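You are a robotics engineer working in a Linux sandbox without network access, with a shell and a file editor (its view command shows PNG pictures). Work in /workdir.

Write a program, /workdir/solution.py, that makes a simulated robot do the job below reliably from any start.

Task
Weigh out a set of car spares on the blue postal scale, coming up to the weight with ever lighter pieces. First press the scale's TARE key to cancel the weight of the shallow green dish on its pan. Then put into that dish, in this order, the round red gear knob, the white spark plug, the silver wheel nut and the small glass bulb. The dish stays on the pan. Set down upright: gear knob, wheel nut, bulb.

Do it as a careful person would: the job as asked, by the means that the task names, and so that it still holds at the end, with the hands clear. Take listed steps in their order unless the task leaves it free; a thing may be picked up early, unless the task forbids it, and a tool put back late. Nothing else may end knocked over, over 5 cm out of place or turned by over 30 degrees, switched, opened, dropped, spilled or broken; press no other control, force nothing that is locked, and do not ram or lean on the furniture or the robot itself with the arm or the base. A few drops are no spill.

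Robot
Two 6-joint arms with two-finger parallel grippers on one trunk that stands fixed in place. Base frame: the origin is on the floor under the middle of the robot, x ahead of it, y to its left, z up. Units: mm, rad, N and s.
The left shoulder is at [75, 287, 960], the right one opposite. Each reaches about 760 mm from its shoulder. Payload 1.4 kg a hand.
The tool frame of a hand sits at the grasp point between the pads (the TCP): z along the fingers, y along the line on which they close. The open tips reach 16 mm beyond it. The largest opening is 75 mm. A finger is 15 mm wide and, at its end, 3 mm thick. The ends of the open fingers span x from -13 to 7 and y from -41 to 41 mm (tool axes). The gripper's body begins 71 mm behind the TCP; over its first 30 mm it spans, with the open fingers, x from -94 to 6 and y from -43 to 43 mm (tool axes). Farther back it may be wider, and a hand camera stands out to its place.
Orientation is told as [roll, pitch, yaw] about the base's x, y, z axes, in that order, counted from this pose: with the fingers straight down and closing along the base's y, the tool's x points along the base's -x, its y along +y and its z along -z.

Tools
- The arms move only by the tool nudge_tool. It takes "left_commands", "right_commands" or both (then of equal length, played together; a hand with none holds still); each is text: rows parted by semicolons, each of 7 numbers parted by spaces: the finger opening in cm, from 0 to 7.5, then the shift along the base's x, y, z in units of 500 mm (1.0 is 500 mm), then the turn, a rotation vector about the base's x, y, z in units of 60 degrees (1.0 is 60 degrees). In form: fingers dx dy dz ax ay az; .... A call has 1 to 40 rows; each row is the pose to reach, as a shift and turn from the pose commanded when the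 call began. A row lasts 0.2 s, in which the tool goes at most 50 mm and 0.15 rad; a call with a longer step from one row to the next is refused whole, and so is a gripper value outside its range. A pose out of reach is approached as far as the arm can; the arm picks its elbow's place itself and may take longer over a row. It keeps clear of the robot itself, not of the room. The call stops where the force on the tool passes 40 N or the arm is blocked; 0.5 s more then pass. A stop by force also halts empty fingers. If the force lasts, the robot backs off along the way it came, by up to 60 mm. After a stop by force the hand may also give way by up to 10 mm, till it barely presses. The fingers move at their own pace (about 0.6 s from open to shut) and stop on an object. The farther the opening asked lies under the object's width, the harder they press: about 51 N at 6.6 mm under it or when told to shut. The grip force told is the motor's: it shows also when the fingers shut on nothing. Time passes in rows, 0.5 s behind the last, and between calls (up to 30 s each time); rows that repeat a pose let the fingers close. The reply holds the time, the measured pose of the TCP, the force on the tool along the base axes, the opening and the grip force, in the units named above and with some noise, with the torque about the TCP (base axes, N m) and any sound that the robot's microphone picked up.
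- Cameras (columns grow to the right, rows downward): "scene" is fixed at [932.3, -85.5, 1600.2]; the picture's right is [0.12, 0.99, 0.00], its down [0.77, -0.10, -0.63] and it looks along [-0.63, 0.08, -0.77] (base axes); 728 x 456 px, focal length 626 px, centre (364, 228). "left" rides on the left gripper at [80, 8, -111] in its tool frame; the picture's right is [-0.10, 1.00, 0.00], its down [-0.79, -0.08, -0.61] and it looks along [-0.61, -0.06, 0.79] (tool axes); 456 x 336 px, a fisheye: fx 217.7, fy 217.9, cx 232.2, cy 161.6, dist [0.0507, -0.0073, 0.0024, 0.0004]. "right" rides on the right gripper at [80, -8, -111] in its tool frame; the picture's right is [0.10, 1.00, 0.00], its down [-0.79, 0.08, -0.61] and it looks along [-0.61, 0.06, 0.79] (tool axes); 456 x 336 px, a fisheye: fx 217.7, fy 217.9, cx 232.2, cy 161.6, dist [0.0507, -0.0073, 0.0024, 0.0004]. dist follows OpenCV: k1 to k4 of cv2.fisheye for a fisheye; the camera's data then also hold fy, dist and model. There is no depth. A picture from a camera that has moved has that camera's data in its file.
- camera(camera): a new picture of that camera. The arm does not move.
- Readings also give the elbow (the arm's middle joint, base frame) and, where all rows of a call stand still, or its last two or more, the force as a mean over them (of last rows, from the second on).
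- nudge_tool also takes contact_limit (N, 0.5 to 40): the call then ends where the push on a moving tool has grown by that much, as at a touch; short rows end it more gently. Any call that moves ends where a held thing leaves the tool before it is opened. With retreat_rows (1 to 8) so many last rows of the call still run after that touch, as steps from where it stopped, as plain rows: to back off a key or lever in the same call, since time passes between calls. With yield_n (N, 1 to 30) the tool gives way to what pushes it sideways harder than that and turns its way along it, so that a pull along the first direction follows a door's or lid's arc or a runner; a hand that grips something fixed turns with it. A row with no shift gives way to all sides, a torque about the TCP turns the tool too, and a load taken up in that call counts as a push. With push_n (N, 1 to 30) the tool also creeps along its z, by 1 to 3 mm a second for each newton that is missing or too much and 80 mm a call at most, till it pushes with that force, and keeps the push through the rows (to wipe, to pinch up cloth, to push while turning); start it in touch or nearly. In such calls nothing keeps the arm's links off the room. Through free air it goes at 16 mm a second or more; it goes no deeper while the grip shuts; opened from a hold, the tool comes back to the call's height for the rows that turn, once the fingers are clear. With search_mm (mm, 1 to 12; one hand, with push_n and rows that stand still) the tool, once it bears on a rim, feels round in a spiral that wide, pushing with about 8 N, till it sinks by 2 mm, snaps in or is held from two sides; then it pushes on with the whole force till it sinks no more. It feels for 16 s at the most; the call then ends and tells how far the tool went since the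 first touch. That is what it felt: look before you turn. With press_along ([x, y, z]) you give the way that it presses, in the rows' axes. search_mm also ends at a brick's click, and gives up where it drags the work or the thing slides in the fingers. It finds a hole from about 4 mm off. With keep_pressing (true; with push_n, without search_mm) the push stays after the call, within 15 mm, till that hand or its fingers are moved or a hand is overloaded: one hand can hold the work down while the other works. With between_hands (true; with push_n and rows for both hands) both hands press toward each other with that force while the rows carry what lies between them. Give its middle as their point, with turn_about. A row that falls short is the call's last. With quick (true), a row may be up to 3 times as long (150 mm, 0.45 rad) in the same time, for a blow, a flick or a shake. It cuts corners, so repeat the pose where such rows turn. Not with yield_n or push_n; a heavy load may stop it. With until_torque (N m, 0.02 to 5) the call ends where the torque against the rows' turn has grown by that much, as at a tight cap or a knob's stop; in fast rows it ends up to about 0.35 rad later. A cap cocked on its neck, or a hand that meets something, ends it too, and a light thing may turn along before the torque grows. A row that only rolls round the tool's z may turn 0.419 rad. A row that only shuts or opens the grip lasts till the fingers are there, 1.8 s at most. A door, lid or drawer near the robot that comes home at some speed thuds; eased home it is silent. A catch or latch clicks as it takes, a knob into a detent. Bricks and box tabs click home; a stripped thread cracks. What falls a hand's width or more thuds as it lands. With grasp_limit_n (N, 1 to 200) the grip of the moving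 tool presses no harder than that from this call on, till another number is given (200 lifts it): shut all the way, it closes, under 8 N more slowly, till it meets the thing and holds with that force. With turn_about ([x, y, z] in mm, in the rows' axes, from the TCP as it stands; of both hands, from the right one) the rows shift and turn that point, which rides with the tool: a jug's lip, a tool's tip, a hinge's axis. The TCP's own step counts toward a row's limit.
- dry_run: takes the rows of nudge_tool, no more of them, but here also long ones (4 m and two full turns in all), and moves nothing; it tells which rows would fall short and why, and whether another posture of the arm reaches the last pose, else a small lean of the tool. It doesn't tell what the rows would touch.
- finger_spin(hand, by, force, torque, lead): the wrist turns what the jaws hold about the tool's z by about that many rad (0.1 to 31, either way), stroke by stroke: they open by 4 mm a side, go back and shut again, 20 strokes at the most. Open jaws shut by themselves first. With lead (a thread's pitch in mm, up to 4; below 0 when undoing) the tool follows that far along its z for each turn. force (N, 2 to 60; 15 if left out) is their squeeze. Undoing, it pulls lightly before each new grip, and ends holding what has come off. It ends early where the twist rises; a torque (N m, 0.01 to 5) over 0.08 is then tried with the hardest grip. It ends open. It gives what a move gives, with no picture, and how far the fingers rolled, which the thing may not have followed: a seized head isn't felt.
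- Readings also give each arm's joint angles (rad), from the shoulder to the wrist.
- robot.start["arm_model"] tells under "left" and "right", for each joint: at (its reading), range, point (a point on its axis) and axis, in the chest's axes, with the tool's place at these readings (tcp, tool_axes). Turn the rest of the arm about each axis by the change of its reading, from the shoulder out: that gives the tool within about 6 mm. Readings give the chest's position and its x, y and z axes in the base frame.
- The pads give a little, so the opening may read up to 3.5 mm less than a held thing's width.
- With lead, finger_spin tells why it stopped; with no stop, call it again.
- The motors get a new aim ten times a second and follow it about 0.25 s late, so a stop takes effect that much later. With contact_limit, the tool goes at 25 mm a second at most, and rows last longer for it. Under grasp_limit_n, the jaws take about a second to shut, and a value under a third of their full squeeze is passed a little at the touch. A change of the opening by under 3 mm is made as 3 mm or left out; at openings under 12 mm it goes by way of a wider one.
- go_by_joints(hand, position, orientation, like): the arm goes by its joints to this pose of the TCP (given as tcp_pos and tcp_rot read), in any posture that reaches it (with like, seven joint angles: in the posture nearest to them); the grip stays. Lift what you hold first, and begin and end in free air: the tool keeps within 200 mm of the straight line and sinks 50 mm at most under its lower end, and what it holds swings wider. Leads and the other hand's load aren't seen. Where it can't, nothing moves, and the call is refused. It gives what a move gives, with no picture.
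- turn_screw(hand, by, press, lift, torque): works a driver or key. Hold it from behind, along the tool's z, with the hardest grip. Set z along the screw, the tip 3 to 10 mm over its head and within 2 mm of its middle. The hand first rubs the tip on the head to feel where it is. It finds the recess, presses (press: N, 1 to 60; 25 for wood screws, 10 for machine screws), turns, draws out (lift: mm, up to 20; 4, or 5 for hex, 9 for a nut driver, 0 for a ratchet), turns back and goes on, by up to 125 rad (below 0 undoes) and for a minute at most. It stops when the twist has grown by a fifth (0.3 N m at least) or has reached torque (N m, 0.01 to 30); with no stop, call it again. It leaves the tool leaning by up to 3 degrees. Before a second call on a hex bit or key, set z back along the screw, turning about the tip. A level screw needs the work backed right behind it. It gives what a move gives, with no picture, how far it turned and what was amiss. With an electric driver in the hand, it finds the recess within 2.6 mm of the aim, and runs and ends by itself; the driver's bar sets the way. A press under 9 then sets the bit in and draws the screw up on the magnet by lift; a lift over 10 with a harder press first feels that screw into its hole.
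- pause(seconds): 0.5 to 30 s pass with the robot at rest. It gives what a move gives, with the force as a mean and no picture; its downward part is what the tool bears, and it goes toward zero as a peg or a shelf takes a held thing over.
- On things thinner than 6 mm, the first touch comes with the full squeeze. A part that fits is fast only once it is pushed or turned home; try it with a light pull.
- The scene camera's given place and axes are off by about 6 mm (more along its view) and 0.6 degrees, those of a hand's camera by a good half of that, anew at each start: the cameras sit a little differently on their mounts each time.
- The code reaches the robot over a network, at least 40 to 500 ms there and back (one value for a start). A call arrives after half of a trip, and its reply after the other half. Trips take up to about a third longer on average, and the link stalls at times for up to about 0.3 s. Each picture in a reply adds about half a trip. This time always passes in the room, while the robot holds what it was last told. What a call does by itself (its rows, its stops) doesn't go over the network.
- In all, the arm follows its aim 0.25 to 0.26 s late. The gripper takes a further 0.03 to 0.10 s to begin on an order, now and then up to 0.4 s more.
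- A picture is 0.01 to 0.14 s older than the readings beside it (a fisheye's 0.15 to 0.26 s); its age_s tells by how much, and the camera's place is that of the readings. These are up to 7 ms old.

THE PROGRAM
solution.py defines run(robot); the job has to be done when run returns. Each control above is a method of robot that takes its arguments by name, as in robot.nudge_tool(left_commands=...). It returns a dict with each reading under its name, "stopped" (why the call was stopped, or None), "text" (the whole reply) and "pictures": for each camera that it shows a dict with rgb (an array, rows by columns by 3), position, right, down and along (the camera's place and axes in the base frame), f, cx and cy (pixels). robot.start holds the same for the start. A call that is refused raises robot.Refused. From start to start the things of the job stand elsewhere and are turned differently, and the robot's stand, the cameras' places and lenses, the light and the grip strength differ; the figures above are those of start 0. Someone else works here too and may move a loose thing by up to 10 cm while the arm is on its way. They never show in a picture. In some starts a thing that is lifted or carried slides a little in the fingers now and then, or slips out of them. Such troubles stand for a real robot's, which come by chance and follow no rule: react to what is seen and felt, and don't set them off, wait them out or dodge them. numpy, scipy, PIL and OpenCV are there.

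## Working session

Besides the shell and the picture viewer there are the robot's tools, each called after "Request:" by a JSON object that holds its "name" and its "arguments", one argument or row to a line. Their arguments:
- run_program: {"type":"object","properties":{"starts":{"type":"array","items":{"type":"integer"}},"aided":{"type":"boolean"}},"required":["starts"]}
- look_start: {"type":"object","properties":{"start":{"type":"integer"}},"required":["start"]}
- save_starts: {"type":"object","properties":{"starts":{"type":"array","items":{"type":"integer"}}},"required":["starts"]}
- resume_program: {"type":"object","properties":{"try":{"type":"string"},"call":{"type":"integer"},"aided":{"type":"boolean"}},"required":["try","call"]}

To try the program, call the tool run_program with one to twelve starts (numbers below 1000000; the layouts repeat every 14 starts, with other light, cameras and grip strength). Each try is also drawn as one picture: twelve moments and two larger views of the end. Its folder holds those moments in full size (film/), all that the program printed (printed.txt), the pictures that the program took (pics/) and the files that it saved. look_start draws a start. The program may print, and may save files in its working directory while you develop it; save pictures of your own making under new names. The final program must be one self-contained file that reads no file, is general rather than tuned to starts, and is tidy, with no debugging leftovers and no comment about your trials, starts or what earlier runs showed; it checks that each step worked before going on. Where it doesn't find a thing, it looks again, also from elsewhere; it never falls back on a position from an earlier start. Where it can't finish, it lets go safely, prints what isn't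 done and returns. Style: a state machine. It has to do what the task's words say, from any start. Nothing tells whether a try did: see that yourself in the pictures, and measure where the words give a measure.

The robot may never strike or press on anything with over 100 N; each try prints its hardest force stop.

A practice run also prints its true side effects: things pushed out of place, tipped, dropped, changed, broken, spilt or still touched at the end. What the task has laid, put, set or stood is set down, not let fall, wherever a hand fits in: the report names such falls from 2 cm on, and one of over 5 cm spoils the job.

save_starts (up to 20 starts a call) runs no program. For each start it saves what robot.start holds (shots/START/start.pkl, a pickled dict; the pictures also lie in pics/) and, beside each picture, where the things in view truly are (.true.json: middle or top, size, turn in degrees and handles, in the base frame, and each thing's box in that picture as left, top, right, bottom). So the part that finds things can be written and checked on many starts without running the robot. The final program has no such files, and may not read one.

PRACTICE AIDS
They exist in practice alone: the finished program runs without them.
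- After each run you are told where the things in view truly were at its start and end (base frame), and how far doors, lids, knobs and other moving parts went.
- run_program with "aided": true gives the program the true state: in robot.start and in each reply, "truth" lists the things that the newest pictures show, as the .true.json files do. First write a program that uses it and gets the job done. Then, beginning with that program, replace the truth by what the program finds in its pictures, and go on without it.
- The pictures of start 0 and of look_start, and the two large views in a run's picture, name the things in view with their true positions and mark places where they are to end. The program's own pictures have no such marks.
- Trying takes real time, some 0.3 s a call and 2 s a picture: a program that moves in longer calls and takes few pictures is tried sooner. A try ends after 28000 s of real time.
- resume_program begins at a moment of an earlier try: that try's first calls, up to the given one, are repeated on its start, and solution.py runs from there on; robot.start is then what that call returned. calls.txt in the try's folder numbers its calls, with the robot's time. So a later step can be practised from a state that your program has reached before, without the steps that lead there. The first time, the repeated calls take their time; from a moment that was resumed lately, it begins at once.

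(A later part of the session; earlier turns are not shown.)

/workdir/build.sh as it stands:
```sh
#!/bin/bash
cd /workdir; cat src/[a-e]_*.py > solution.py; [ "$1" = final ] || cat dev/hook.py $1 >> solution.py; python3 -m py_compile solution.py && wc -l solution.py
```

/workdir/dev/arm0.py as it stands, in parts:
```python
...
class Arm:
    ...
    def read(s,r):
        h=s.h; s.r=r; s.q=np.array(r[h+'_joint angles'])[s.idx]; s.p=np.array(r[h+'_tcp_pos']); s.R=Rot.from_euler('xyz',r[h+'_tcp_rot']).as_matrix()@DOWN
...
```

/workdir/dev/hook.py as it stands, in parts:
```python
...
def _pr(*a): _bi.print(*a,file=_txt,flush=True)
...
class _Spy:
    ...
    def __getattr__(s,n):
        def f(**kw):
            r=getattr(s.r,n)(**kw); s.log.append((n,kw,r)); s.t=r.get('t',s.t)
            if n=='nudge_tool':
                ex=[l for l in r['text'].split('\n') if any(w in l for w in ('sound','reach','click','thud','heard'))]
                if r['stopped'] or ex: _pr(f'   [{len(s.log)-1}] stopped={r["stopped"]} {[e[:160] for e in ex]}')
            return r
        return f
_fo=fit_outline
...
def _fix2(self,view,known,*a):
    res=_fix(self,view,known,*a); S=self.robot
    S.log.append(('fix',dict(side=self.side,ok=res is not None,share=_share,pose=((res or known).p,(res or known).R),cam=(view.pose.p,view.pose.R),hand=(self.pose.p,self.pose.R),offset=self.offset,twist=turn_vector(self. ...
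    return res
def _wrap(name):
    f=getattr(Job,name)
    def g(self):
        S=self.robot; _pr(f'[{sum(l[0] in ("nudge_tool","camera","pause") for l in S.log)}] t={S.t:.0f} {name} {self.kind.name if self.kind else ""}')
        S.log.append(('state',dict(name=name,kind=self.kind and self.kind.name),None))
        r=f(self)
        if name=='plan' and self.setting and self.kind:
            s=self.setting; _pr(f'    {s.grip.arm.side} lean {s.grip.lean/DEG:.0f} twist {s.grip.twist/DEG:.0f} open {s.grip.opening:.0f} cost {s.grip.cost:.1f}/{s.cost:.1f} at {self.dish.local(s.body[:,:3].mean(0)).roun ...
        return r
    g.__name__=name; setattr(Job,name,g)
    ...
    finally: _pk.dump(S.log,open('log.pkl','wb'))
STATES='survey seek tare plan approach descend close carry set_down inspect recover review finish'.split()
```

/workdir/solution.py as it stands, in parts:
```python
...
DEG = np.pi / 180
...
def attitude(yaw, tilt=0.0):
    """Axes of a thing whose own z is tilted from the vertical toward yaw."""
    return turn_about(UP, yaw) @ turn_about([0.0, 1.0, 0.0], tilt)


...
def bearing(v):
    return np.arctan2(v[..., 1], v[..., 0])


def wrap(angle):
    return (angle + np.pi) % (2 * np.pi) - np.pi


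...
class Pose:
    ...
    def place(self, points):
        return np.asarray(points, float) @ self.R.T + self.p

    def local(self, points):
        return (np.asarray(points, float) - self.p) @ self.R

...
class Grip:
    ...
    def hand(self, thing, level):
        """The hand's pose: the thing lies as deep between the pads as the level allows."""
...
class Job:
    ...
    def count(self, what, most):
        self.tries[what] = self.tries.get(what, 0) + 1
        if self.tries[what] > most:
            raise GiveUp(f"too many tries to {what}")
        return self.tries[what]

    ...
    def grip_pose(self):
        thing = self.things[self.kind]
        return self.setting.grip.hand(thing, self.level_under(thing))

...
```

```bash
        seen, resting = self.spot(view)
        moved = (norm(seen.p - known.p) > (20 if arm.landmark is known else 35)
                 or seen.R[:, 2] @ known.R[:, 2] < 0.9)

        def fit(poses, covariance):
            return fit_sighting(view, seen, poses, covariance, 0.008 if kind is KNOB else 0.04)

        self.desk.things[kind] = arm.fix(view, resting if moved else known,
                                         (20 if moved else 4, 30 * DEG), fit)
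        return moved

    # -- moving

    def bulk(self, arm):
        """Spheres round a hand and what it holds."""
        spheres = hand_spheres(max(arm.width, arm.opening))
        holding = self.held and arm is self.arm
        return np.vstack([self.kind.spheres(self.held), spheres]) if holding else spheres

    def travel(self, arm, goal):
        if self.desk.dish is None:
            return arm.move(goal)
        margin, pace = (20, 25) if self.held else (30, 45)
        arm.follow(route(arm, goal, self.bulk(arm), Surroundings(self.desk), margin), pace)

    def go_over(self, pose, shift):
        arm = self.arm
        self.travel(arm, hover(arm, pose, shift, self.bulk(arm), Surroundings(self.desk)))

    def park(self, arm):
        goal = Pose(np.array([330, 330 if arm.side == "left" else -330, 1000.0]), TOOL_DOWN)
        if norm(arm.pose.p - goal.p) > 40:
            self.travel(arm, goal)

    def overlook(self, place):
        """Go where the working hand's camera has a place in the middle of a wide view."""
        arm = self.arm
        R = tool_axes(arm.outward(place), np.arange(5, 71, 5) * DEG)
        p = place - R @ [-105, 0, 145]
        first = np.argmax(arm.inverse(p, R)[1] > 0.2)
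        self.travel(arm, Pose(p[first], R[first]))

    def employ(self, arm):
        """Make this the working arm. If it is new, it takes its bearings, and True is returned."""
        self.park(next(other for other in self.arms if other is not arm))
        self.arm, arm.opening = arm, OPEN
        if arm.landmark or not self.desk.dish:
            return False
        self.overlook(self.desk.dish.p)
        self.sight_dish()
        return True

    def draw_back(self):
        """Let go of what the fingers are shut on, and raise them clear of everything."""
        arm = self.arm
        if arm.opening == 0 and arm.width > 3:
            arm.set_fingers(min(OPEN, arm.width + 14))
        arm.rise(TABLE + 110 - arm.pose.p[2])

    # -- the states

    def survey(self):
        """With the hands out of the way, find the dish and the spares with the scene camera."""
        if self.arm:
            self.park(self.arm)
        view = View(self.robot.camera(camera="scene")["pictures"]["scene"])
        self.desk.survey(view, [kind for kind in SPARES if not (self.held and kind is self.kind)])
        if self.desk.dish is None:
            return self.seek
        return self.aim if self.held else self.plan if self.tared else self.tare

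    def seek(self):
        """Look with a hand's camera, each time elsewhere, for what the scene camera misses."""
        desk, kind = self.desk, self.kind
        places = [np.array([x, y, DISH_FLOOR]) for x, y in VIEWPOINTS]
        attempt = self.count(f"find the {kind.name if kind else 'dish'}", 2 * len(places))
        place = self.last_seen.pop(kind, places[attempt % len(places)])
        self.employ(min(self.arms, key=lambda arm: norm(arm.pivots[0] - place)))
        self.overlook(place)
        view = self.look(kind)
        if desk.dish is None:
            desk.survey(view, [])
        elif sighting := desk.find(view, kind, place, 170):
            desk.things[kind] = sighting[1]
        return self.survey

    def tare(self):
        """Press the TARE key with shut fingers, and see that the display then shows zero."""
        force = (10, 18, 28, 30, 30)[self.count("tare the scale", 5) - 1]
        if not (way := self.planner.key_press()):
            raise GiveUp("the TARE key is out of reach")
        (arm, R), desk = way, self.desk

        def over_key(height):
            tip = R @ FINGERTIP * [1, 1, 0] - UP * tip_depth(R, 0)
            return Pose(desk.dish.place(TARE_KEY) - tip + height * UP, R)

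        self.employ(arm)
        self.go_over(over_key(0), 60 * UP)
        self.sight_dish()
        arm.set_fingers(0.0)
        arm.move(over_key(15), pace=15)
        print("display", read_display(self.sight_dish(needed=False), desk.dish))
        arm.move(over_key(3), pace=6)
        arm.press(force)
        arm.move(over_key(25), tolerance=4)
        self.robot.pause(seconds=2)
        text = read_display(self.sight_dish(needed=False), desk.dish)
        if text is None or text > ZERO_TEXT:
            self.overlook(desk.dish.p)
            text = read_display(self.sight_dish(), desk.dish)
        print("display", text)
        self.tared = text is not None and text <= ZERO_TEXT
        return self.plan if self.tared else self.tare

    def plan(self):
        """Choose arm, grip and place for the next spare."""
        if not self.undone():
            return self.finish
        kind, *later = self.undone()
        self.kind = kind
        if kind not in self.desk.things:
            return self.seek
        self.count(f"plan for the {kind.name}", 20)
        self.setting = self.planner.choose(kind, self.planner.grips(kind), later)
        if self.setting:
            return self.approach
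        if self.desk.in_place(kind, self.desk.things[kind]):
            print(f"The {kind.name} fell into the dish, and no hand fits in to set it down anew.")
            self.placed.add(kind)
            return self.plan
        self.count(f"get at the {kind.name}", 2)
        self.last_seen[kind] = self.desk.things.pop(kind).p
        return self.seek

    def approach(self):
        """Go over the spare and look at it; plan anew if it is not as the plan took it to be."""
        if self.employ(self.setting.grip.arm):
            return self.plan
        planned = self.grip_pose()
        self.go_over(planned, 85 * unit(UP - planned.R[:, 2]))
        moved = self.sight_thing()
        turned = norm(turn_vector(self.grip_pose().R @ planned.R.T)) > 12 * DEG
        return self.plan if moved or turned or self.kind not in self.undone() else self.descend

    def descend(self):
        """Bring the open fingers round the spare, looking on the way."""
        arm, kind = self.arm, self.kind
        self.planner.failed.append(self.grip_pose())
        arm.set_fingers(self.setting.grip.opening)
        arm.come_down(self.grip_pose(), [54, 32 if kind is KNOB else 25])
        for attempt in range(5):
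            if self.sight_thing():
                self.draw_back()
                return self.plan
            goal = self.grip_pose()
            miss = np.abs((arm.pose.p - goal.p) @ attitude(bearing(goal.R[:, 1])))
            print("miss", miss.round(1) if attempt else "")
            if (miss < np.array([1 if kind is KNOB else 2, 2.5, 3.5]) + 0.5 * attempt).all():
                return self.close
            if kind is KNOB:
                arm.move(goal, pace=8, tolerance=1.5)
            else:
                arm.touch_down(goal, 20)
                arm.rests_on(self.desk.level_at(self.desk.things[kind].p))
        raise Hindered(f"the fingers do not line up with the {kind.name}")

    def close(self):
        """Grip the spare, and feel that it is between the pads."""
        arm, kind, grip = self.arm, self.kind, self.setting.grip
        arm.set_fingers(0.0, kind.force)
        print("width", arm.width)
        if abs(arm.width - kind.width) > 5:
            self.desk.upset.add(kind)
            raise Hindered(f"the fingers closed to {arm.width:.0f} mm on the {kind.name}")
        self.planner.failed.pop()
        self.placed.discard(kind)
        thing = self.desk.things.pop(kind)
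        held = arm.pose.inverse().times(thing)
        squared = turn_about([0.0, 1.0, 0.0], np.arctan2(held.R[0, 2], held.R[2, 2]))
        self.held = Pose(held.p * [1, 0, 1], held.R if kind is KNOB else squared)
        self.way_back = Setting(grip, arm.pose, self.desk.level_at(thing.p), grip.opening)
        self.tries["aim"] = 0
        return self.aim

    def aim(self):
        """Choose the place for the spare as it lies in the hand; failing that, its old one."""
        self.tries["aim"] += 1
        grip = replace(self.setting.grip, held=self.held)
        later = [kind for kind in self.undone() if kind is not self.kind]
        self.setting = (self.tries["aim"] < 5 and self.planner.choose(self.kind, [grip], later)
                        or self.way_back)
        return self.carry

    def carry(self):
        """Lift the spare and take it over its place."""
        arm = self.arm
        arm.rise(20)
        arm.check_hold()
        self.travel(arm, swing_start(arm, self.setting.hand, self.bulk(arm), Surroundings(self.desk)))
        arm.check_hold()
        return self.set_down

    def set_down(self):
        """Lower the spare till it rests, let go and draw back."""
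        arm, kind, setting = self.arm, self.kind, self.setting
        if setting.level > TABLE:
            self.sight_dish()
            arm.come_down(setting.hand, [40, 14])
            self.sight_dish(needed=False)
        arm.touch_down(setting.hand, 12 if setting.level > TABLE else 25)
        print("rest", (arm.pose.p - setting.hand.p).round(1))
        arm.check_hold()
        self.desk.things[kind] = self.desk.at_rest(kind, arm.pose.times(self.held))
        self.held = None
        self.placed.add(kind)
        arm.set_fingers(setting.opening)
        arm.rise(45)
        return self.inspect

    def inspect(self):
        """See from close by how the spare has come to rest."""
        self.desk.things[self.kind] = self.spot(self.look(self.kind))[1]
        return self.survey

    def recover(self):
        """Draw back, with the spare if it is still held, and look at everything again."""
        arm = self.arm
        self.count("recover", 36 if self.held else 30)
        if self.held and arm.width < 4:
            self.desk.upset.add(self.kind)
            self.last_seen[self.kind] = np.r_[arm.pose.p[:2], self.desk.level_at(arm.pose.p)]
            self.held = None
        if self.held:
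            arm.rise(30)
        elif arm:
            self.draw_back()
        return self.survey

    def finish(self):
        """Take the hands away, and tell what is not done."""
        for step in [self.draw_back] * bool(self.arm) + [partial(self.park, a) for a in self.arms]:
            try:
                step()
            except (Hindered, self.robot.Refused) as trouble:
                print(f"finish: {trouble}")
        undone = ["tare"] * (not self.tared) + [kind.name for kind in self.undone()]
        print("Not done: " + ", ".join(undone) if undone else "Done.")


def run(robot):
    Job(robot).run()
EOF
python3 - <<'EOF'
import re
def sub(f,a,b,n=1):
    s=open(f).read(); assert s.count(a)>=1,(f,a); open(f,'w').write(s.replace(a,b))
A='src/a_shapes.py'; C='src/c_arm.py'
sub(A,'from dataclasses import dataclass\n','from collections import Counter\nfrom dataclasses import dataclass, replace\nfrom functools import partial\nfrom itertools import product\n')
sub(A,'from scipy.spatial.transform','from scipy.spatial.distance import cdist\nfrom scipy.spatial.transform')
sub(A,'    force: float      # of the grip\n','    force: float      # of the grip\n    berth: float = 0  # the added room that it is given, if it topples easily\n')
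sub(A,'(68 * DEG, 21.5)], 43, 20)','(68 * DEG, 21.5)], 43, 20, 8)')
sub(A,'DISH_INSIDE = np.array([79.0, 54.0])\n','')
sub(A,'TARE_KEY = np.array([-114.5, -55.0, -9.0])\n','TARE_KEY = np.array([-114.5, -55.0, -9.0])\nZERO_TEXT = 47      # "0 g" is shorter than this on the display, and the dish\'s weight is longer\n')
sub(C,'JOINTS = [0','FINGERTIP = np.array([4.5, 0, 15.5])\nJOINTS = [0')
sub(C,'    def inverse(self, p, R):\n','    def inverse(self, p, R, wanted=True):\n')
sub(C,'''        miss, busy = np.zeros(len(p)), np.arange(len(p))
        for _ in range(16):
''','''        wrist = p - 150 * R[:, :, 2] - 44 * R[:, :, 0]
        miss, busy = np.ones(len(p)), np.flatnonzero(wanted & (norm(wrist - self.pivots[1]) < 620))
        for _ in range(16):
            if not len(busy):
                break
''')
sub(C,'''> 1e-4)]
            if not len(busy):
                break
''','''> 1e-4)]
''')
sub(C,'''        return q + np.eye(6)[1] * height / self.forward(q[None])[2][0, 2, 1]
''','''        slope = self.forward(q.reshape(-1, 6))[2][:, 2, 1]
        return q + np.eye(6)[1] * height / slope.reshape(*q.shape[:-1], 1)
''')
sub(C,'''    def set_fingers(self''','''    def press(self, force):
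        self.nudge(np.zeros((5, 6)), push_n=force, press_along=[0, 0, -1])
        self.lead = np.zeros(6)

    def check_hold(self):
        if self.width < 4:
            raise Hindered("the fingers have lost their hold")

    def set_fingers(self''')
EOF
cat > dev/t_plan.py <<'EOF'
exec(open('dev/lib.py').read())
_p=print
def print(*a,**k):
    if len(a)==1: _p(*a,flush=True)
class Rb: pass
def angles(R):
    h=bearing(R[:,1])-np.pi/2; z=attitude(h).T@R[:,2]
    return f"h{wrap(h)/DEG:.0f} l{np.arctan2(z[0],-z[2])/DEG:.0f}"+(f" r{np.arcsin(R[2,1])/DEG:.0f}" if abs(R[2,1])>.02 else '')
def job(n):
    rb=Rb(); rb.start=pickle.load(open(f'shots/{n}/start.pkl','rb')); T=tr(n); J=Job(rb); D=J.desk
    D.dish=true_dish(T); d=D.dish; D.survey(View(rb.start['pictures']['scene']),[]); D.dish=d; D.things={k:true_pose(k,T) for k in SPARES}
    return J
def step(J):
    D=J.desk; k,*later=J.undone(); S=J.planner.choose(k,J.planner.grips(k),later)
    if not S: return None
    g=S.grip; th=D.things[k]; D.things[k]=D.at_rest(k,S.hand.times(g.held)); J.placed.add(k)
    gap=sphere_gap(S.spheres[None],Surroundings(D,k).bodies)[0]
    return f" {g.arm.side[0]} {angles(g.hand(th).R)}>{angles(S.hand.R)} o{g.opening:.0f} c{g.cost:.0f}/{S.cost:.0f} g{min(gap,99):.0f} {D.dish.local(D.things[k].p)[:2].round().astype(int)}|"
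if __name__=='__main__':
  for n in map(int,sys.argv[1:]):
    J=job(n)
    t0=time.time(); a,R=J.planner.key_press(); s=f'{n} bare {len(J.desk.bare)} key {a.side[0]} {np.arccos(-R[2,2])/DEG:.0f} |'
    for _ in range(8):
        if not J.undone(): break
        r=step(J); s+=r or 'NO WAY'
        if not r: break
    print(s+' %.0fs'%(time.time()-t0))
EOF
export OMP_NUM_THREADS=1; (python3 dev/t_plan.py 0 1 2 3 4 5 6 > /tmp/a.txt 2>&1 &  python3 dev/t_plan.py 7 8 9 10 11 12 13 > /tmp/b.txt 2>&1; wait); cat /tmp/a.txt /tmp/b.txt
```

```text
0 bare 19 key r 10 | r h1 l30>h15 l30 o75 c2/3 g99 [55  0]| r h-81 l15>h-15 l15 o46 c1/1 g14 [-33 -20]| l h-32 l22>h-30 l22 o50 c1/1 g12 [ 0 20]| l h-15 l15>h-60 l15 o50 c0/4 g11 [-44  30]| 19s
1 bare 19 key r 10 | r h11 l30>h15 l30 o75 c2/4 g99 [ 55 -10]| r h-68 l15>h0 l15 o46 c1/5 g6 [-11 -30]| l h3 l15>h0 l15 o50 c0/1 g21 [-55  20]| l h21 l22>h-45 l23 o50 c1/2 g10 [-11  20]| 20s
2 bare 19 key r 10 | r h3 l22>h30 l22 o75 c1/7 g99 [-55 -30]| r h51 l30>h15 l30 o46 c3/6 g10 [ 11 -20]| l h-21 l23>h-75 l30 o50 c1/4 g14 [-44  30]| l h-65 l30>h-30 l30 o50 c2/4 g10 [ 0 20]| 15s
3 bare 15 key r 10 | r h-1 l15>h30 l15 o75 c0/6 g99 [-55 -30]| r h-23 l30>h30 l30 o46 c3/3 g13 [ 33 -10]| l h-32 l30>h-45 l30 o50 c3/3 g16 [11 20]| l h-107 l23>h-60 l23 o50 c2/7 g6 [-33  30]| 18s
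4 bare 15 key r 10 | r h0 l30>h15 l30 o75 c2/3 g99 [44 10]| r h89 l-0 r-10>h-75 l0 o28 c7/16 g35 [-55  10]| r h31 l22>h15 l22 o50 c2/2 g13 [-11 -20]| l h-62 l37>h-30 l37 o50 c6/14 g6 [-22  30]| 10s
5 bare 17 key r 15 | r h15 l38>h30 l38 o75 c5/12 g99 [ 22 -30]| r h-64 l30>h45 l30 o46 c3/5 g13 [-44 -20]| l h12 l30>h-60 l38 o50 c3/8 g10 [22 30]| l h-37 l22>h-30 l22 o50 c1/5 g7 [-44  20]| 12s
6 bare 21 key l 10 | r h13 l15>h15 l15 o75 c0/1 g99 [-55 -10]| r h80 l30>h15 l30 o46 c3/3 g12 [ 33 -20]| l h-18 l22>h-60 l22 o50 c1/1 g14 [44 20]| l h75 l15>h0 l15 o50 c1/4 g7 [ 0 20]| 20s
7 bare 20 key r 10 | r h19 l30>h30 l30 o75 c2/3 g99 [ 44 -10]| r h11 l30>h60 l30 o46 c2/6 g6 [-11  10]| l h-8 l22>h-15 l22 o50 c1/3 g10 [-55 -20]| l h-96 l22>h-60 l22 o50 c2/4 g8 [-44  20]| 18s
8 bare 17 key r 10 | l h-47 l38>h-15 l38 o75 c5/7 g99 [55 10]| r h3 l22>h0 l23 o28 c9/13 g20 [-33 -30]| l h-41 l15>h0 l15 o50 c0/1 g20 [-55  20]| l h-39 l30>h-45 l30 o50 c3/4 g10 [-11  10]| 17s
9 bare 21 key l 10 | r h29 l30>h30 l30 o75 c2/2 g99 [44 10]| r h10 l15>h-15 l15 o46 c0/1 g15 [-33 -20]| l h0 l22>h-15 l22 o50 c1/2 g9 [-11  20]| l h79 l15>h-45 l15 o50 c1/7 g10 [-55  30]| 18s
10 bare 17 key r 10 | r h5 l30>h15 l30 o75 c2/4 g99 [55 10]| r h-40 l15>h45 l15 o46 c0/0 g14 [-22  10]| l h-35 l15>h-15 l15 o50 c0/2 g8 [-55  20]| l h30 l30>h-30 l30 o50 c3/5 g7 [  0 -20]| 19s
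11 bare 30 key r 10 | r h10 l22>h15 l22 o75 c1/2 g99 [-55 -10]| r h-41 l38>h15 l37 o46 c7/7 g13 [ 33 -20]| l h2 l30>h0 l30 o50 c2/5 g8 [55 20]| l h-13 l22>h0 l22 o50 c1/1 g13 [11 20]| 15s
12 bare 24 key l 10 | l h-32 l7>h-30 l7 o75 c0/0 g99 [-33  20]| l h-117 l0 r10>h-15 l0 o28 c11/12 g20 [44  0]| l h10 l-22>h-45 l-14 o50 c9/15 g11 [-44 -30]| l h-27 l-8 r-10>h45 l-8 o50 c6/8 g10 [ 11 -20]| 9s
13 bare 29 key r 10 | r h-9 l15>h75 l15 o75 c0/2 g99 [-33 -30]| r h-73 l30>h45 l30 o46 c7/8 g13 [44  0]| l h-72 l22>h-75 l22 o50 c1/3 g16 [-44  30]| l h48 l30>h-45 l30 o50 c4/6 g11 [11 20]| 16s
```

```bash
cd /workdir && python3 - <<'EOF'
def sub(f,a,b,n=1):
    s=open(f).read(); assert s.count(a)>=1,(f,a); open(f,'w').write(s.replace(a,b))
H='dev/hook.py'
sub(H,"dish=known is S.job.dish","dish=known is S.job.desk.dish")
s=open(H).read()
i=s.index("        if name=='plan' and"); j=s.index("        return r\n    g.__name__")
s=s[:i]+'''        if (name=='plan' and r.__name__=='approach') or name=='aim':
            s=self.setting; _pr(f'    {s.grip.arm.side[0]} '+(f'{_ang(self.grip_pose().R)} o{s.grip.opening:.0f} {self.desk.things[self.kind].p.round()}' if name=='plan' else '')+f'>{_ang(s.hand.R)} c{s.grip.cost:.0f}/{s.cost:.0f} at {self.desk.dish.local(s.hand.place(s.grip.held.p)).round()}')
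        S.log.append(('things',{k.name:(p.p,p.R) for k,p in self.desk.things.items()},None))
'''+s[j:]
s=s.replace("def _wrap(name):",'''def _ang(R):
    h=bearing(R[:,1])-np.pi/2; z=attitude(h).T@R[:,2]
    return f"h{wrap(h)/DEG:.0f} l{np.arctan2(z[0],-z[2])/DEG:.0f}"+(f" r{np.arcsin(R[2,1])/DEG:.0f}" if abs(R[2,1])>.02 else '')
def _wrap(name):''')
s=s.replace("close carry","close aim carry").replace("_pr(f'   [{len(s.log)-1}] stopped={r[\"stopped\"]} {[e[:160] for e in ex]}')","_pr(f'   {[e[:100] for e in ex] or str()}')")
open(H,'w').write(s)
EOF
./build.sh; tail -42 solution.py | head -20
```

```text
1744 solution.py
    def __init__(s,r): s.r=r; s.start=r.start; s.Refused=r.Refused; s.log=[('start',{},r.start)]; s.job=None; s.t=0
    def __getattr__(s,n):
        def f(**kw):
            r=getattr(s.r,n)(**kw); s.log.append((n,kw,r)); s.t=r.get('t',s.t)
            if n=='nudge_tool':
                ex=[l for l in r['text'].split('\n') if any(w in l for w in ('sound','reach','click','thud','heard'))]
                if r['stopped'] or ex: _pr(f'   {[e[:100] for e in ex] or str()}')
            return r
        return f
_fo=fit_outline
def fit_outline(*a,**k):
    global _share
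    r=_fo(*a,**k); _share=r[2]; return r
_fix=Arm.fix
def _fix2(self,view,known,*a):
    res=_fix(self,view,known,*a); S=self.robot
    S.log.append(('fix',dict(side=self.side,ok=res is not None,share=_share,pose=((res or known).p,(res or known).R),cam=(view.pose.p,view.pose.R),hand=(self.pose.p,self.pose.R),offset=self.offset,twist=turn_vector(self.twist),sd=np.sqrt(np.diag(self.doubt)),kind=S.job.kind and S.job.kind.name,dish=known is S.job.desk.dish),None)); S.nfix=getattr(S,'nfix',0)
    return res
def _ang(R):
    h=bearing(R[:,1])-np.pi/2; z=attitude(h).T@R[:,2]
```

Request:
{"name": "run_program", "arguments": {
  "starts": [0,1,2,4,7,8,12,14],
  "aided": true
}}

```text
start 0: the program ran to its end; ended at 293 s after 140 calls; force stops 0; side effects: none; picture: runs/016_start0/film.png
truly, at the start (base frame, mm): postal scale tare key middle [410.0, -78.0, 809.0], slid to -0.0 (shut 0.0, open 3.0); gear knob middle [457.0, -282.0, 804.0], turned -74.0 degrees; coin dish top [523.0, -21.0, 819.0], turned 1.0 degrees; spark plug middle [524.0, -333.0, 789.0], turned -171.0 degrees; wheel nut middle [382.0, 277.0, 793.0], turned -122.0 degrees; tail lamp bulb middle [504.0, 308.0, 790.0], turned 75.0 degrees; postal scale middle [495.0, -22.0, 798.0], turned -89.0 degrees; coin dish middle [523.0, -21.0, 822.0], turned 1.0 degrees; rubber stamp middle [670.0, -128.0, 819.0], turned -89.0 degrees
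truly, at the end (base frame, mm): postal scale tare key middle [410.0, -78.0, 809.0], slid to -0.0 (shut 0.0, open 3.0); gear knob middle [579.0, -17.0, 844.0], turned -60.0 degrees; coin dish top [523.0, -21.0, 819.0], turned 1.0 degrees; spark plug middle [506.0, 2.0, 829.0], turned -75.0 degrees; wheel nut middle [475.0, -45.0, 833.0], turned -62.0 degrees; tail lamp bulb middle [524.0, -47.0, 830.0], turned 59.0 degrees; envelope middle [685.0, 323.0, 782.0], turned -93.0 degrees; postal scale middle [495.0, -22.0, 798.0], turned -89.0 degrees; coin dish middle [523.0, -21.0, 822.0], turned 1.0 degrees; rubber stamp middle [670.0, -128.0, 819.0], turned -89.0 degrees
truly, parts that move: postal scale tare key slides from 0 (shut) to 3 (open) mm: -0 at the start, -0 to 3 on the way, -0 at the end; postage meter print key slides from 0 (shut) to 3 (open) mm: -0 at the start, -0 to -0 on the way, -0 at the end; postage meter rate key slides from 0 (shut) to 3 (open) mm: -0 at the start, -0 to -0 on the way, -0 at the end
Done.

start 1: the program ran to its end; ended at 310 s after 148 calls; force stops 0; side effects: none; picture: runs/016_start1/film.png
truly, at the start (base frame, mm): postal scale tare key middle [428.0, -89.0, 809.0], slid to -0.0 (shut 0.0, open 3.0); gear knob middle [514.0, -207.0, 804.0], turned -4.0 degrees; coin dish top [539.0, -27.0, 819.0], turned 3.0 degrees; spark plug middle [435.0, -241.0, 789.0], turned 22.0 degrees; wheel nut middle [410.0, 206.0, 793.0], turned 153.0 degrees; tail lamp bulb middle [489.0, 155.0, 790.0], turned 111.0 degrees; postal scale middle [511.0, -29.0, 798.0], turned -87.0 degrees; coin dish middle [539.0, -27.0, 822.0], turned 3.0 degrees; rubber stamp middle [690.0, -128.0, 819.0], turned -87.0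 degrees; envelope middle [704.0, 63.0, 782.0], turned -85.0 degrees
truly, at the end (base frame, mm): postal scale tare key middle [428.0, -89.0, 809.0], slid to -0.0 (shut 0.0, open 3.0); gear knob middle [594.0, -24.0, 844.0], turned -5.0 degrees; coin dish top [539.0, -27.0, 819.0], turned 3.0 degrees; spark plug middle [520.0, -55.0, 829.0], turned 90.0 degrees; wheel nut middle [486.0, -12.0, 833.0], turned 134.0 degrees; tail lamp bulb middle [535.0, -14.0, 830.0], turned 59.0 degrees; postal scale middle [511.0, -29.0, 798.0], turned -87.0 degrees; coin dish middle [539.0, -27.0, 822.0], turned 3.0 degrees; envelope middle [688.0, 322.0, 782.0], turned -91.0 degrees
truly, parts that move: postal scale tare key slides from 0 (shut) to 3 (open) mm: -0 at the start, -0 to 3 on the way, -0 at the end; postage meter print key slides from 0 (shut) to 3 (open) mm: -0 at the start, -0 to -0 on the way, -0 at the end
descend: the wheel nut is not where it was
Done.

start 2: the program ran to its end; ended at 326 s after 135 calls; force stops 0; side effects: none; picture: runs/016_start2/film.png
truly, at the start (base frame, mm): postal scale tare key middle [475.0, -63.0, 809.0], slid to -0.0 (shut 0.0, open 3.0); gear knob middle [552.0, -313.0, 804.0], turned 3.0 degrees; coin dish top [587.0, -5.0, 819.0], turned 1.0 degrees; spark plug middle [606.0, -154.0, 789.0], turned -39.0 degrees; wheel nut middle [511.0, 272.0, 793.0], turned -51.0 degrees; tail lamp bulb middle [567.0, 138.0, 790.0], turned 25.0 degrees; postal scale middle [560.0, -6.0, 798.0], turned -89.0 degrees; coin dish middle [587.0, -5.0, 822.0], turned 1.0 degrees
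truly, at the end (base frame, mm): postal scale tare key middle [475.0, -63.0, 809.0], slid to -0.0 (shut 0.0, open 3.0); gear knob middle [536.0, -29.0, 844.0], turned 47.0 degrees; coin dish top [588.0, -5.0, 819.0], turned 1.0 degrees; spark plug middle [610.0, -35.0, 829.0], turned -76.0 degrees; wheel nut middle [577.0, 22.0, 833.0], turned -106.0 degrees; tail lamp bulb middle [625.0, 15.0, 830.0], turned 75.0 degrees; postal scale middle [560.0, -6.0, 798.0], turned -89.0 degrees; coin dish middle [588.0, -5.0, 822.0], turned 1.0 degrees
truly, parts that move: postal scale tare key slides from 0 (shut) to 3 (open) mm: -0 at the start, -0 to 3 on the way, -0 at the end; postage meter print key slides from 0 (shut) to 3 (open) mm: -0 at the start, -0 to -0 on the way, -0 at the end
set_down: a pose is out of the right arm's reach
set_down: a pose is out of the right arm's reach
Done.

start 4: the program ran to its end; ended at 324 s after 150 calls; force stops 0; side effects: none; picture: runs/016_start4/film.png
truly, at the start (base frame, mm): postal scale tare key middle [464.0, -158.0, 809.0], slid to -0.0 (shut 0.0, open 3.0); gear knob middle [522.0, -289.0, 804.0], turned -90.0 degrees; coin dish top [583.0, -114.0, 819.0], turned -5.0 degrees; spark plug middle [619.0, -379.0, 789.0], turned -1.0 degrees; wheel nut middle [514.0, 46.0, 793.0], turned 121.0 degrees; tail lamp bulb middle [553.0, 217.0, 790.0], turned -152.0 degrees; postal scale middle [555.0, -112.0, 798.0], turned -95.0 degrees; coin dish middle [583.0, -114.0, 822.0], turned -5.0 degrees
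truly, at the end (base frame, mm): postal scale tare key middle [464.0, -158.0, 809.0], slid to -0.0 (shut 0.0, open 3.0); gear knob middle [627.0, -126.0, 844.0], turned -76.0 degrees; coin dish top [583.0, -114.0, 819.0], turned -5.0 degrees; spark plug middle [547.0, -143.0, 829.0], turned 89.0 degrees; wheel nut middle [584.0, -96.0, 833.0], turned 104.0 degrees; tail lamp bulb middle [538.0, -88.0, 830.0], turned -136.0 degrees; postal scale middle [555.0, -112.0, 798.0], turned -95.0 degrees; coin dish middle [583.0, -114.0, 822.0], turned -5.0 degrees; rubber stamp middle [717.0, -238.0, 819.0], turned -95.0 degrees
truly, parts that move: postal scale tare key slides from 0 (shut) to 3 (open) mm: -0 at the start, -0 to 3 on the way, -0 at the end; postage meter print key slides from 0 (shut) to 3 (open) mm: -0 at the start, -0 to -0 on the way, -0 at the end; postage meter rate key slides from 0 (shut) to 3 (open) mm: -0 at the start, -0 to -0 on the way, -0 at the end
descend: a finger came down on something
set_down: a pose is out of the right arm's reach
Done.

start 7: the program ran to its end; ended at 421 s after 184 calls; force stops 0; side effects: none; picture: runs/016_start7/film.png
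truly, at the start (base frame, mm): postal scale tare key middle [441.0, -77.0, 809.0], slid to -0.0 (shut 0.0, open 3.0); gear knob middle [412.0, -175.0, 804.0], turned -161.0 degrees; coin dish top [560.0, -33.0, 819.0], turned -6.0 degrees; spark plug middle [474.0, -318.0, 789.0], turned 101.0 degrees; wheel nut middle [540.0, 139.0, 793.0], turned -98.0 degrees; tail lamp bulb middle [511.0, 195.0, 790.0], turned 174.0 degrees; postal scale middle [533.0, -31.0, 798.0], turned -96.0 degrees; coin dish middle [560.0, -33.0, 822.0], turned -6.0 degrees; rubber stamp middle [693.0, -157.0, 819.0], turned -96.0 degrees
truly, at the end (base frame, mm): postal scale tare key middle [441.0, -77.0, 809.0], slid to -0.0 (shut 0.0, open 3.0); gear knob middle [524.0, -58.0, 844.0], turned -102.0 degrees; coin dish top [560.0, -33.0, 819.0], turned -6.0 degrees; spark plug middle [594.0, -32.0, 829.0], turned 135.0 degrees; wheel nut middle [577.0, -22.0, 833.0], turned -105.0 degrees; tail lamp bulb middle [544.0, -8.0, 830.0], turned 15.0 degrees; postal scale middle [533.0, -31.0, 798.0], turned -96.0 degrees; coin dish middle [560.0, -33.0, 822.0], turned -6.0 degrees; rubber stamp middle [693.0, -157.0, 819.0], turned -96.0 degrees
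truly, parts that move: postal scale tare key slides from 0 (shut) to 3 (open) mm: -0 at the start, -0 to 3 on the way, -0 at the end; postage meter print key slides from 0 (shut) to 3 (open) mm: -0 at the start, -0 to -0 on the way, -0 at the end; postage meter rate key slides from 0 (shut) to 3 (open) mm: -0 at the start, -0 to -0 on the way, -0 at the end
inspect: the wheel nut is not where it was
Done.

start 8: the program ran to its end; ended at 286 s after 134 calls; force stops 0; side effects: none; picture: runs/016_start8/film.png
truly, at the start (base frame, mm): postal scale tare key middle [436.0, -41.0, 809.0], slid to -0.0 (shut 0.0, open 3.0); gear knob middle [444.0, -183.0, 804.0], turned -167.0 degrees; coin dish top [546.0, 23.0, 819.0], turned 4.0 degrees; spark plug middle [560.0, -107.0, 789.0], turned -87.0 degrees; wheel nut middle [385.0, 236.0, 793.0], turned -11.0 degrees; tail lamp bulb middle [606.0, 176.0, 790.0], turned -129.0 degrees; postal scale middle [518.0, 21.0, 798.0], turned -86.0 degrees; coin dish middle [546.0, 23.0, 822.0], turned 4.0 degrees
truly, at the end (base frame, mm): postal scale tare key middle [436.0, -41.0, 809.0], slid to -0.0 (shut 0.0, open 3.0); gear knob middle [600.0, 26.0, 844.0], turned -137.0 degrees; coin dish top [546.0, 23.0, 819.0], turned 4.0 degrees; spark plug middle [519.0, 2.0, 829.0], turned -60.0 degrees; wheel nut middle [542.0, 52.0, 833.0], turned -59.0 degrees; tail lamp bulb middle [499.0, 32.0, 830.0], turned -134.0 degrees; postal scale middle [518.0, 21.0, 798.0], turned -86.0 degrees; coin dish middle [546.0, 23.0, 822.0], turned 4.0 degrees; envelope middle [690.0, 374.0, 782.0], turned -90.0 degrees
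truly, parts that move: postal scale tare key slides from 0 (shut) to 3 (open) mm: -0 at the start, -0 to 3 on the way, -0 at the end; postage meter print key slides from 0 (shut) to 3 (open) mm: -0 at the start, -0 to -0 on the way, -0 at the end; postage meter rate key slides from 0 (shut) to 3 (open) mm: -0 at the start, -0 to -0 on the way, -0 at the end
Done.

start 12: the program ran to its end; ended at 341 s after 164 calls; force stops 0; side effects: none; picture: runs/016_start12/film.png
truly, at the start (base frame, mm): postal scale tare key middle [389.0, 158.0, 809.0], slid to -0.0 (shut 0.0, open 3.0); gear knob middle [461.0, 51.0, 804.0], turned 43.0 degrees; coin dish top [443.0, 273.0, 819.0], turned 39.0 degrees; spark plug middle [612.0, 126.0, 789.0], turned -27.0 degrees; wheel nut middle [217.0, 409.0, 793.0], turned 40.0 degrees; tail lamp bulb middle [233.0, 468.0, 790.0], turned -117.0 degrees; coin dish middle [443.0, 273.0, 822.0], turned 39.0 degrees; postal scale middle [421.0, 255.0, 798.0], turned -51.0 degrees; envelope middle [524.0, 442.0, 782.0], turned -49.0 degrees; rubber stamp middle [624.0, 279.0, 819.0], turned -51.0 degrees; envelope middle [359.0, 644.0, 782.0], turned -55.0 degrees
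truly, at the end (base frame, mm): postal scale tare key middle [389.0, 158.0, 809.0], slid to -0.0 (shut 0.0, open 3.0); gear knob middle [403.0, 266.0, 844.0], turned 44.0 degrees; coin dish top [442.0, 273.0, 819.0], turned 39.0 degrees; spark plug middle [454.0, 296.0, 829.0], turned 164.0 degrees; wheel nut middle [428.0, 221.0, 833.0], turned -2.0 degrees; tail lamp bulb middle [485.0, 280.0, 830.0], turned -31.0 degrees; coin dish middle [442.0, 273.0, 822.0], turned 39.0 degrees; postal scale middle [421.0, 255.0, 798.0], turned -51.0 degrees; envelope middle [524.0, 442.0, 782.0], turned -49.0 degrees; rubber stamp middle [624.0, 279.0, 819.0], turned -51.0 degrees; envelope middle [359.0, 644.0, 782.0], turned -55.0 degrees
truly, parts that move: postal scale tare key slides from 0 (shut) to 3 (open) mm: -0 at the start, -0 to 3 on the way, -0 at the end; postage meter print key slides from 0 (shut) to 3 (open) mm: -0 at the start, -0 to -0 on the way, -0 at the end; postage meter rate key slides from 0 (shut) to 3 (open) mm: -0 at the start, -0 to -0 on the way, -0 at the end
descend: a finger came down on something
descend: a pose is out of the left arm's reach
Done.

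start 14: the program ran to its end; ended at 349 s after 140 calls; force stops 0; side effects: none; picture: runs/016_start14/film.png
truly, at the start (base frame, mm): postal scale tare key middle [410.0, -78.0, 809.0], slid to -0.0 (shut 0.0, open 3.0); gear knob middle [457.0, -282.0, 804.0], turned -74.0 degrees; coin dish top [523.0, -21.0, 819.0], turned 1.0 degrees; spark plug middle [524.0, -333.0, 789.0], turned -171.0 degrees; wheel nut middle [382.0, 277.0, 793.0], turned -122.0 degrees; tail lamp bulb middle [504.0, 308.0, 790.0], turned 75.0 degrees; postal scale middle [495.0, -22.0, 798.0], turned -89.0 degrees; coin dish middle [523.0, -21.0, 822.0], turned 1.0 degrees; rubber stamp middle [670.0, -128.0, 819.0], turned -89.0 degrees; envelope middle [691.0, 63.0, 782.0], turned -87.0 degrees
truly, at the end (base frame, mm): postal scale tare key middle [410.0, -78.0, 809.0], slid to -0.0 (shut 0.0, open 3.0); gear knob middle [582.0, -21.0, 844.0], turned -60.0 degrees; coin dish top [523.0, -21.0, 819.0], turned 1.0 degrees; spark plug middle [505.0, 4.0, 829.0], turned -75.0 degrees; wheel nut middle [468.0, -43.0, 833.0], turned -150.0 degrees; tail lamp bulb middle [521.0, -44.0, 830.0], turned 59.0 degrees; postal scale middle [495.0, -22.0, 798.0], turned -89.0 degrees; coin dish middle [523.0, -21.0, 822.0], turned 1.0 degrees; envelope middle [685.0, 323.0, 782.0], turned -93.0 degrees; rubber stamp middle [670.0, -128.0, 819.0], turned -89.0 degrees
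truly, parts that move: postal scale tare key slides from 0 (shut) to 3 (open) mm: -0 at the start, -0 to 3 on the way, -0 at the end; postage meter print key slides from 0 (shut) to 3 (open) mm: -0 at the start, -0 to -0 on the way, -0 at the end; postage meter rate key slides from 0 (shut) to 3 (open) mm: -0 at the start, -0 to -0 on the way, -0 at the end
Done.
```

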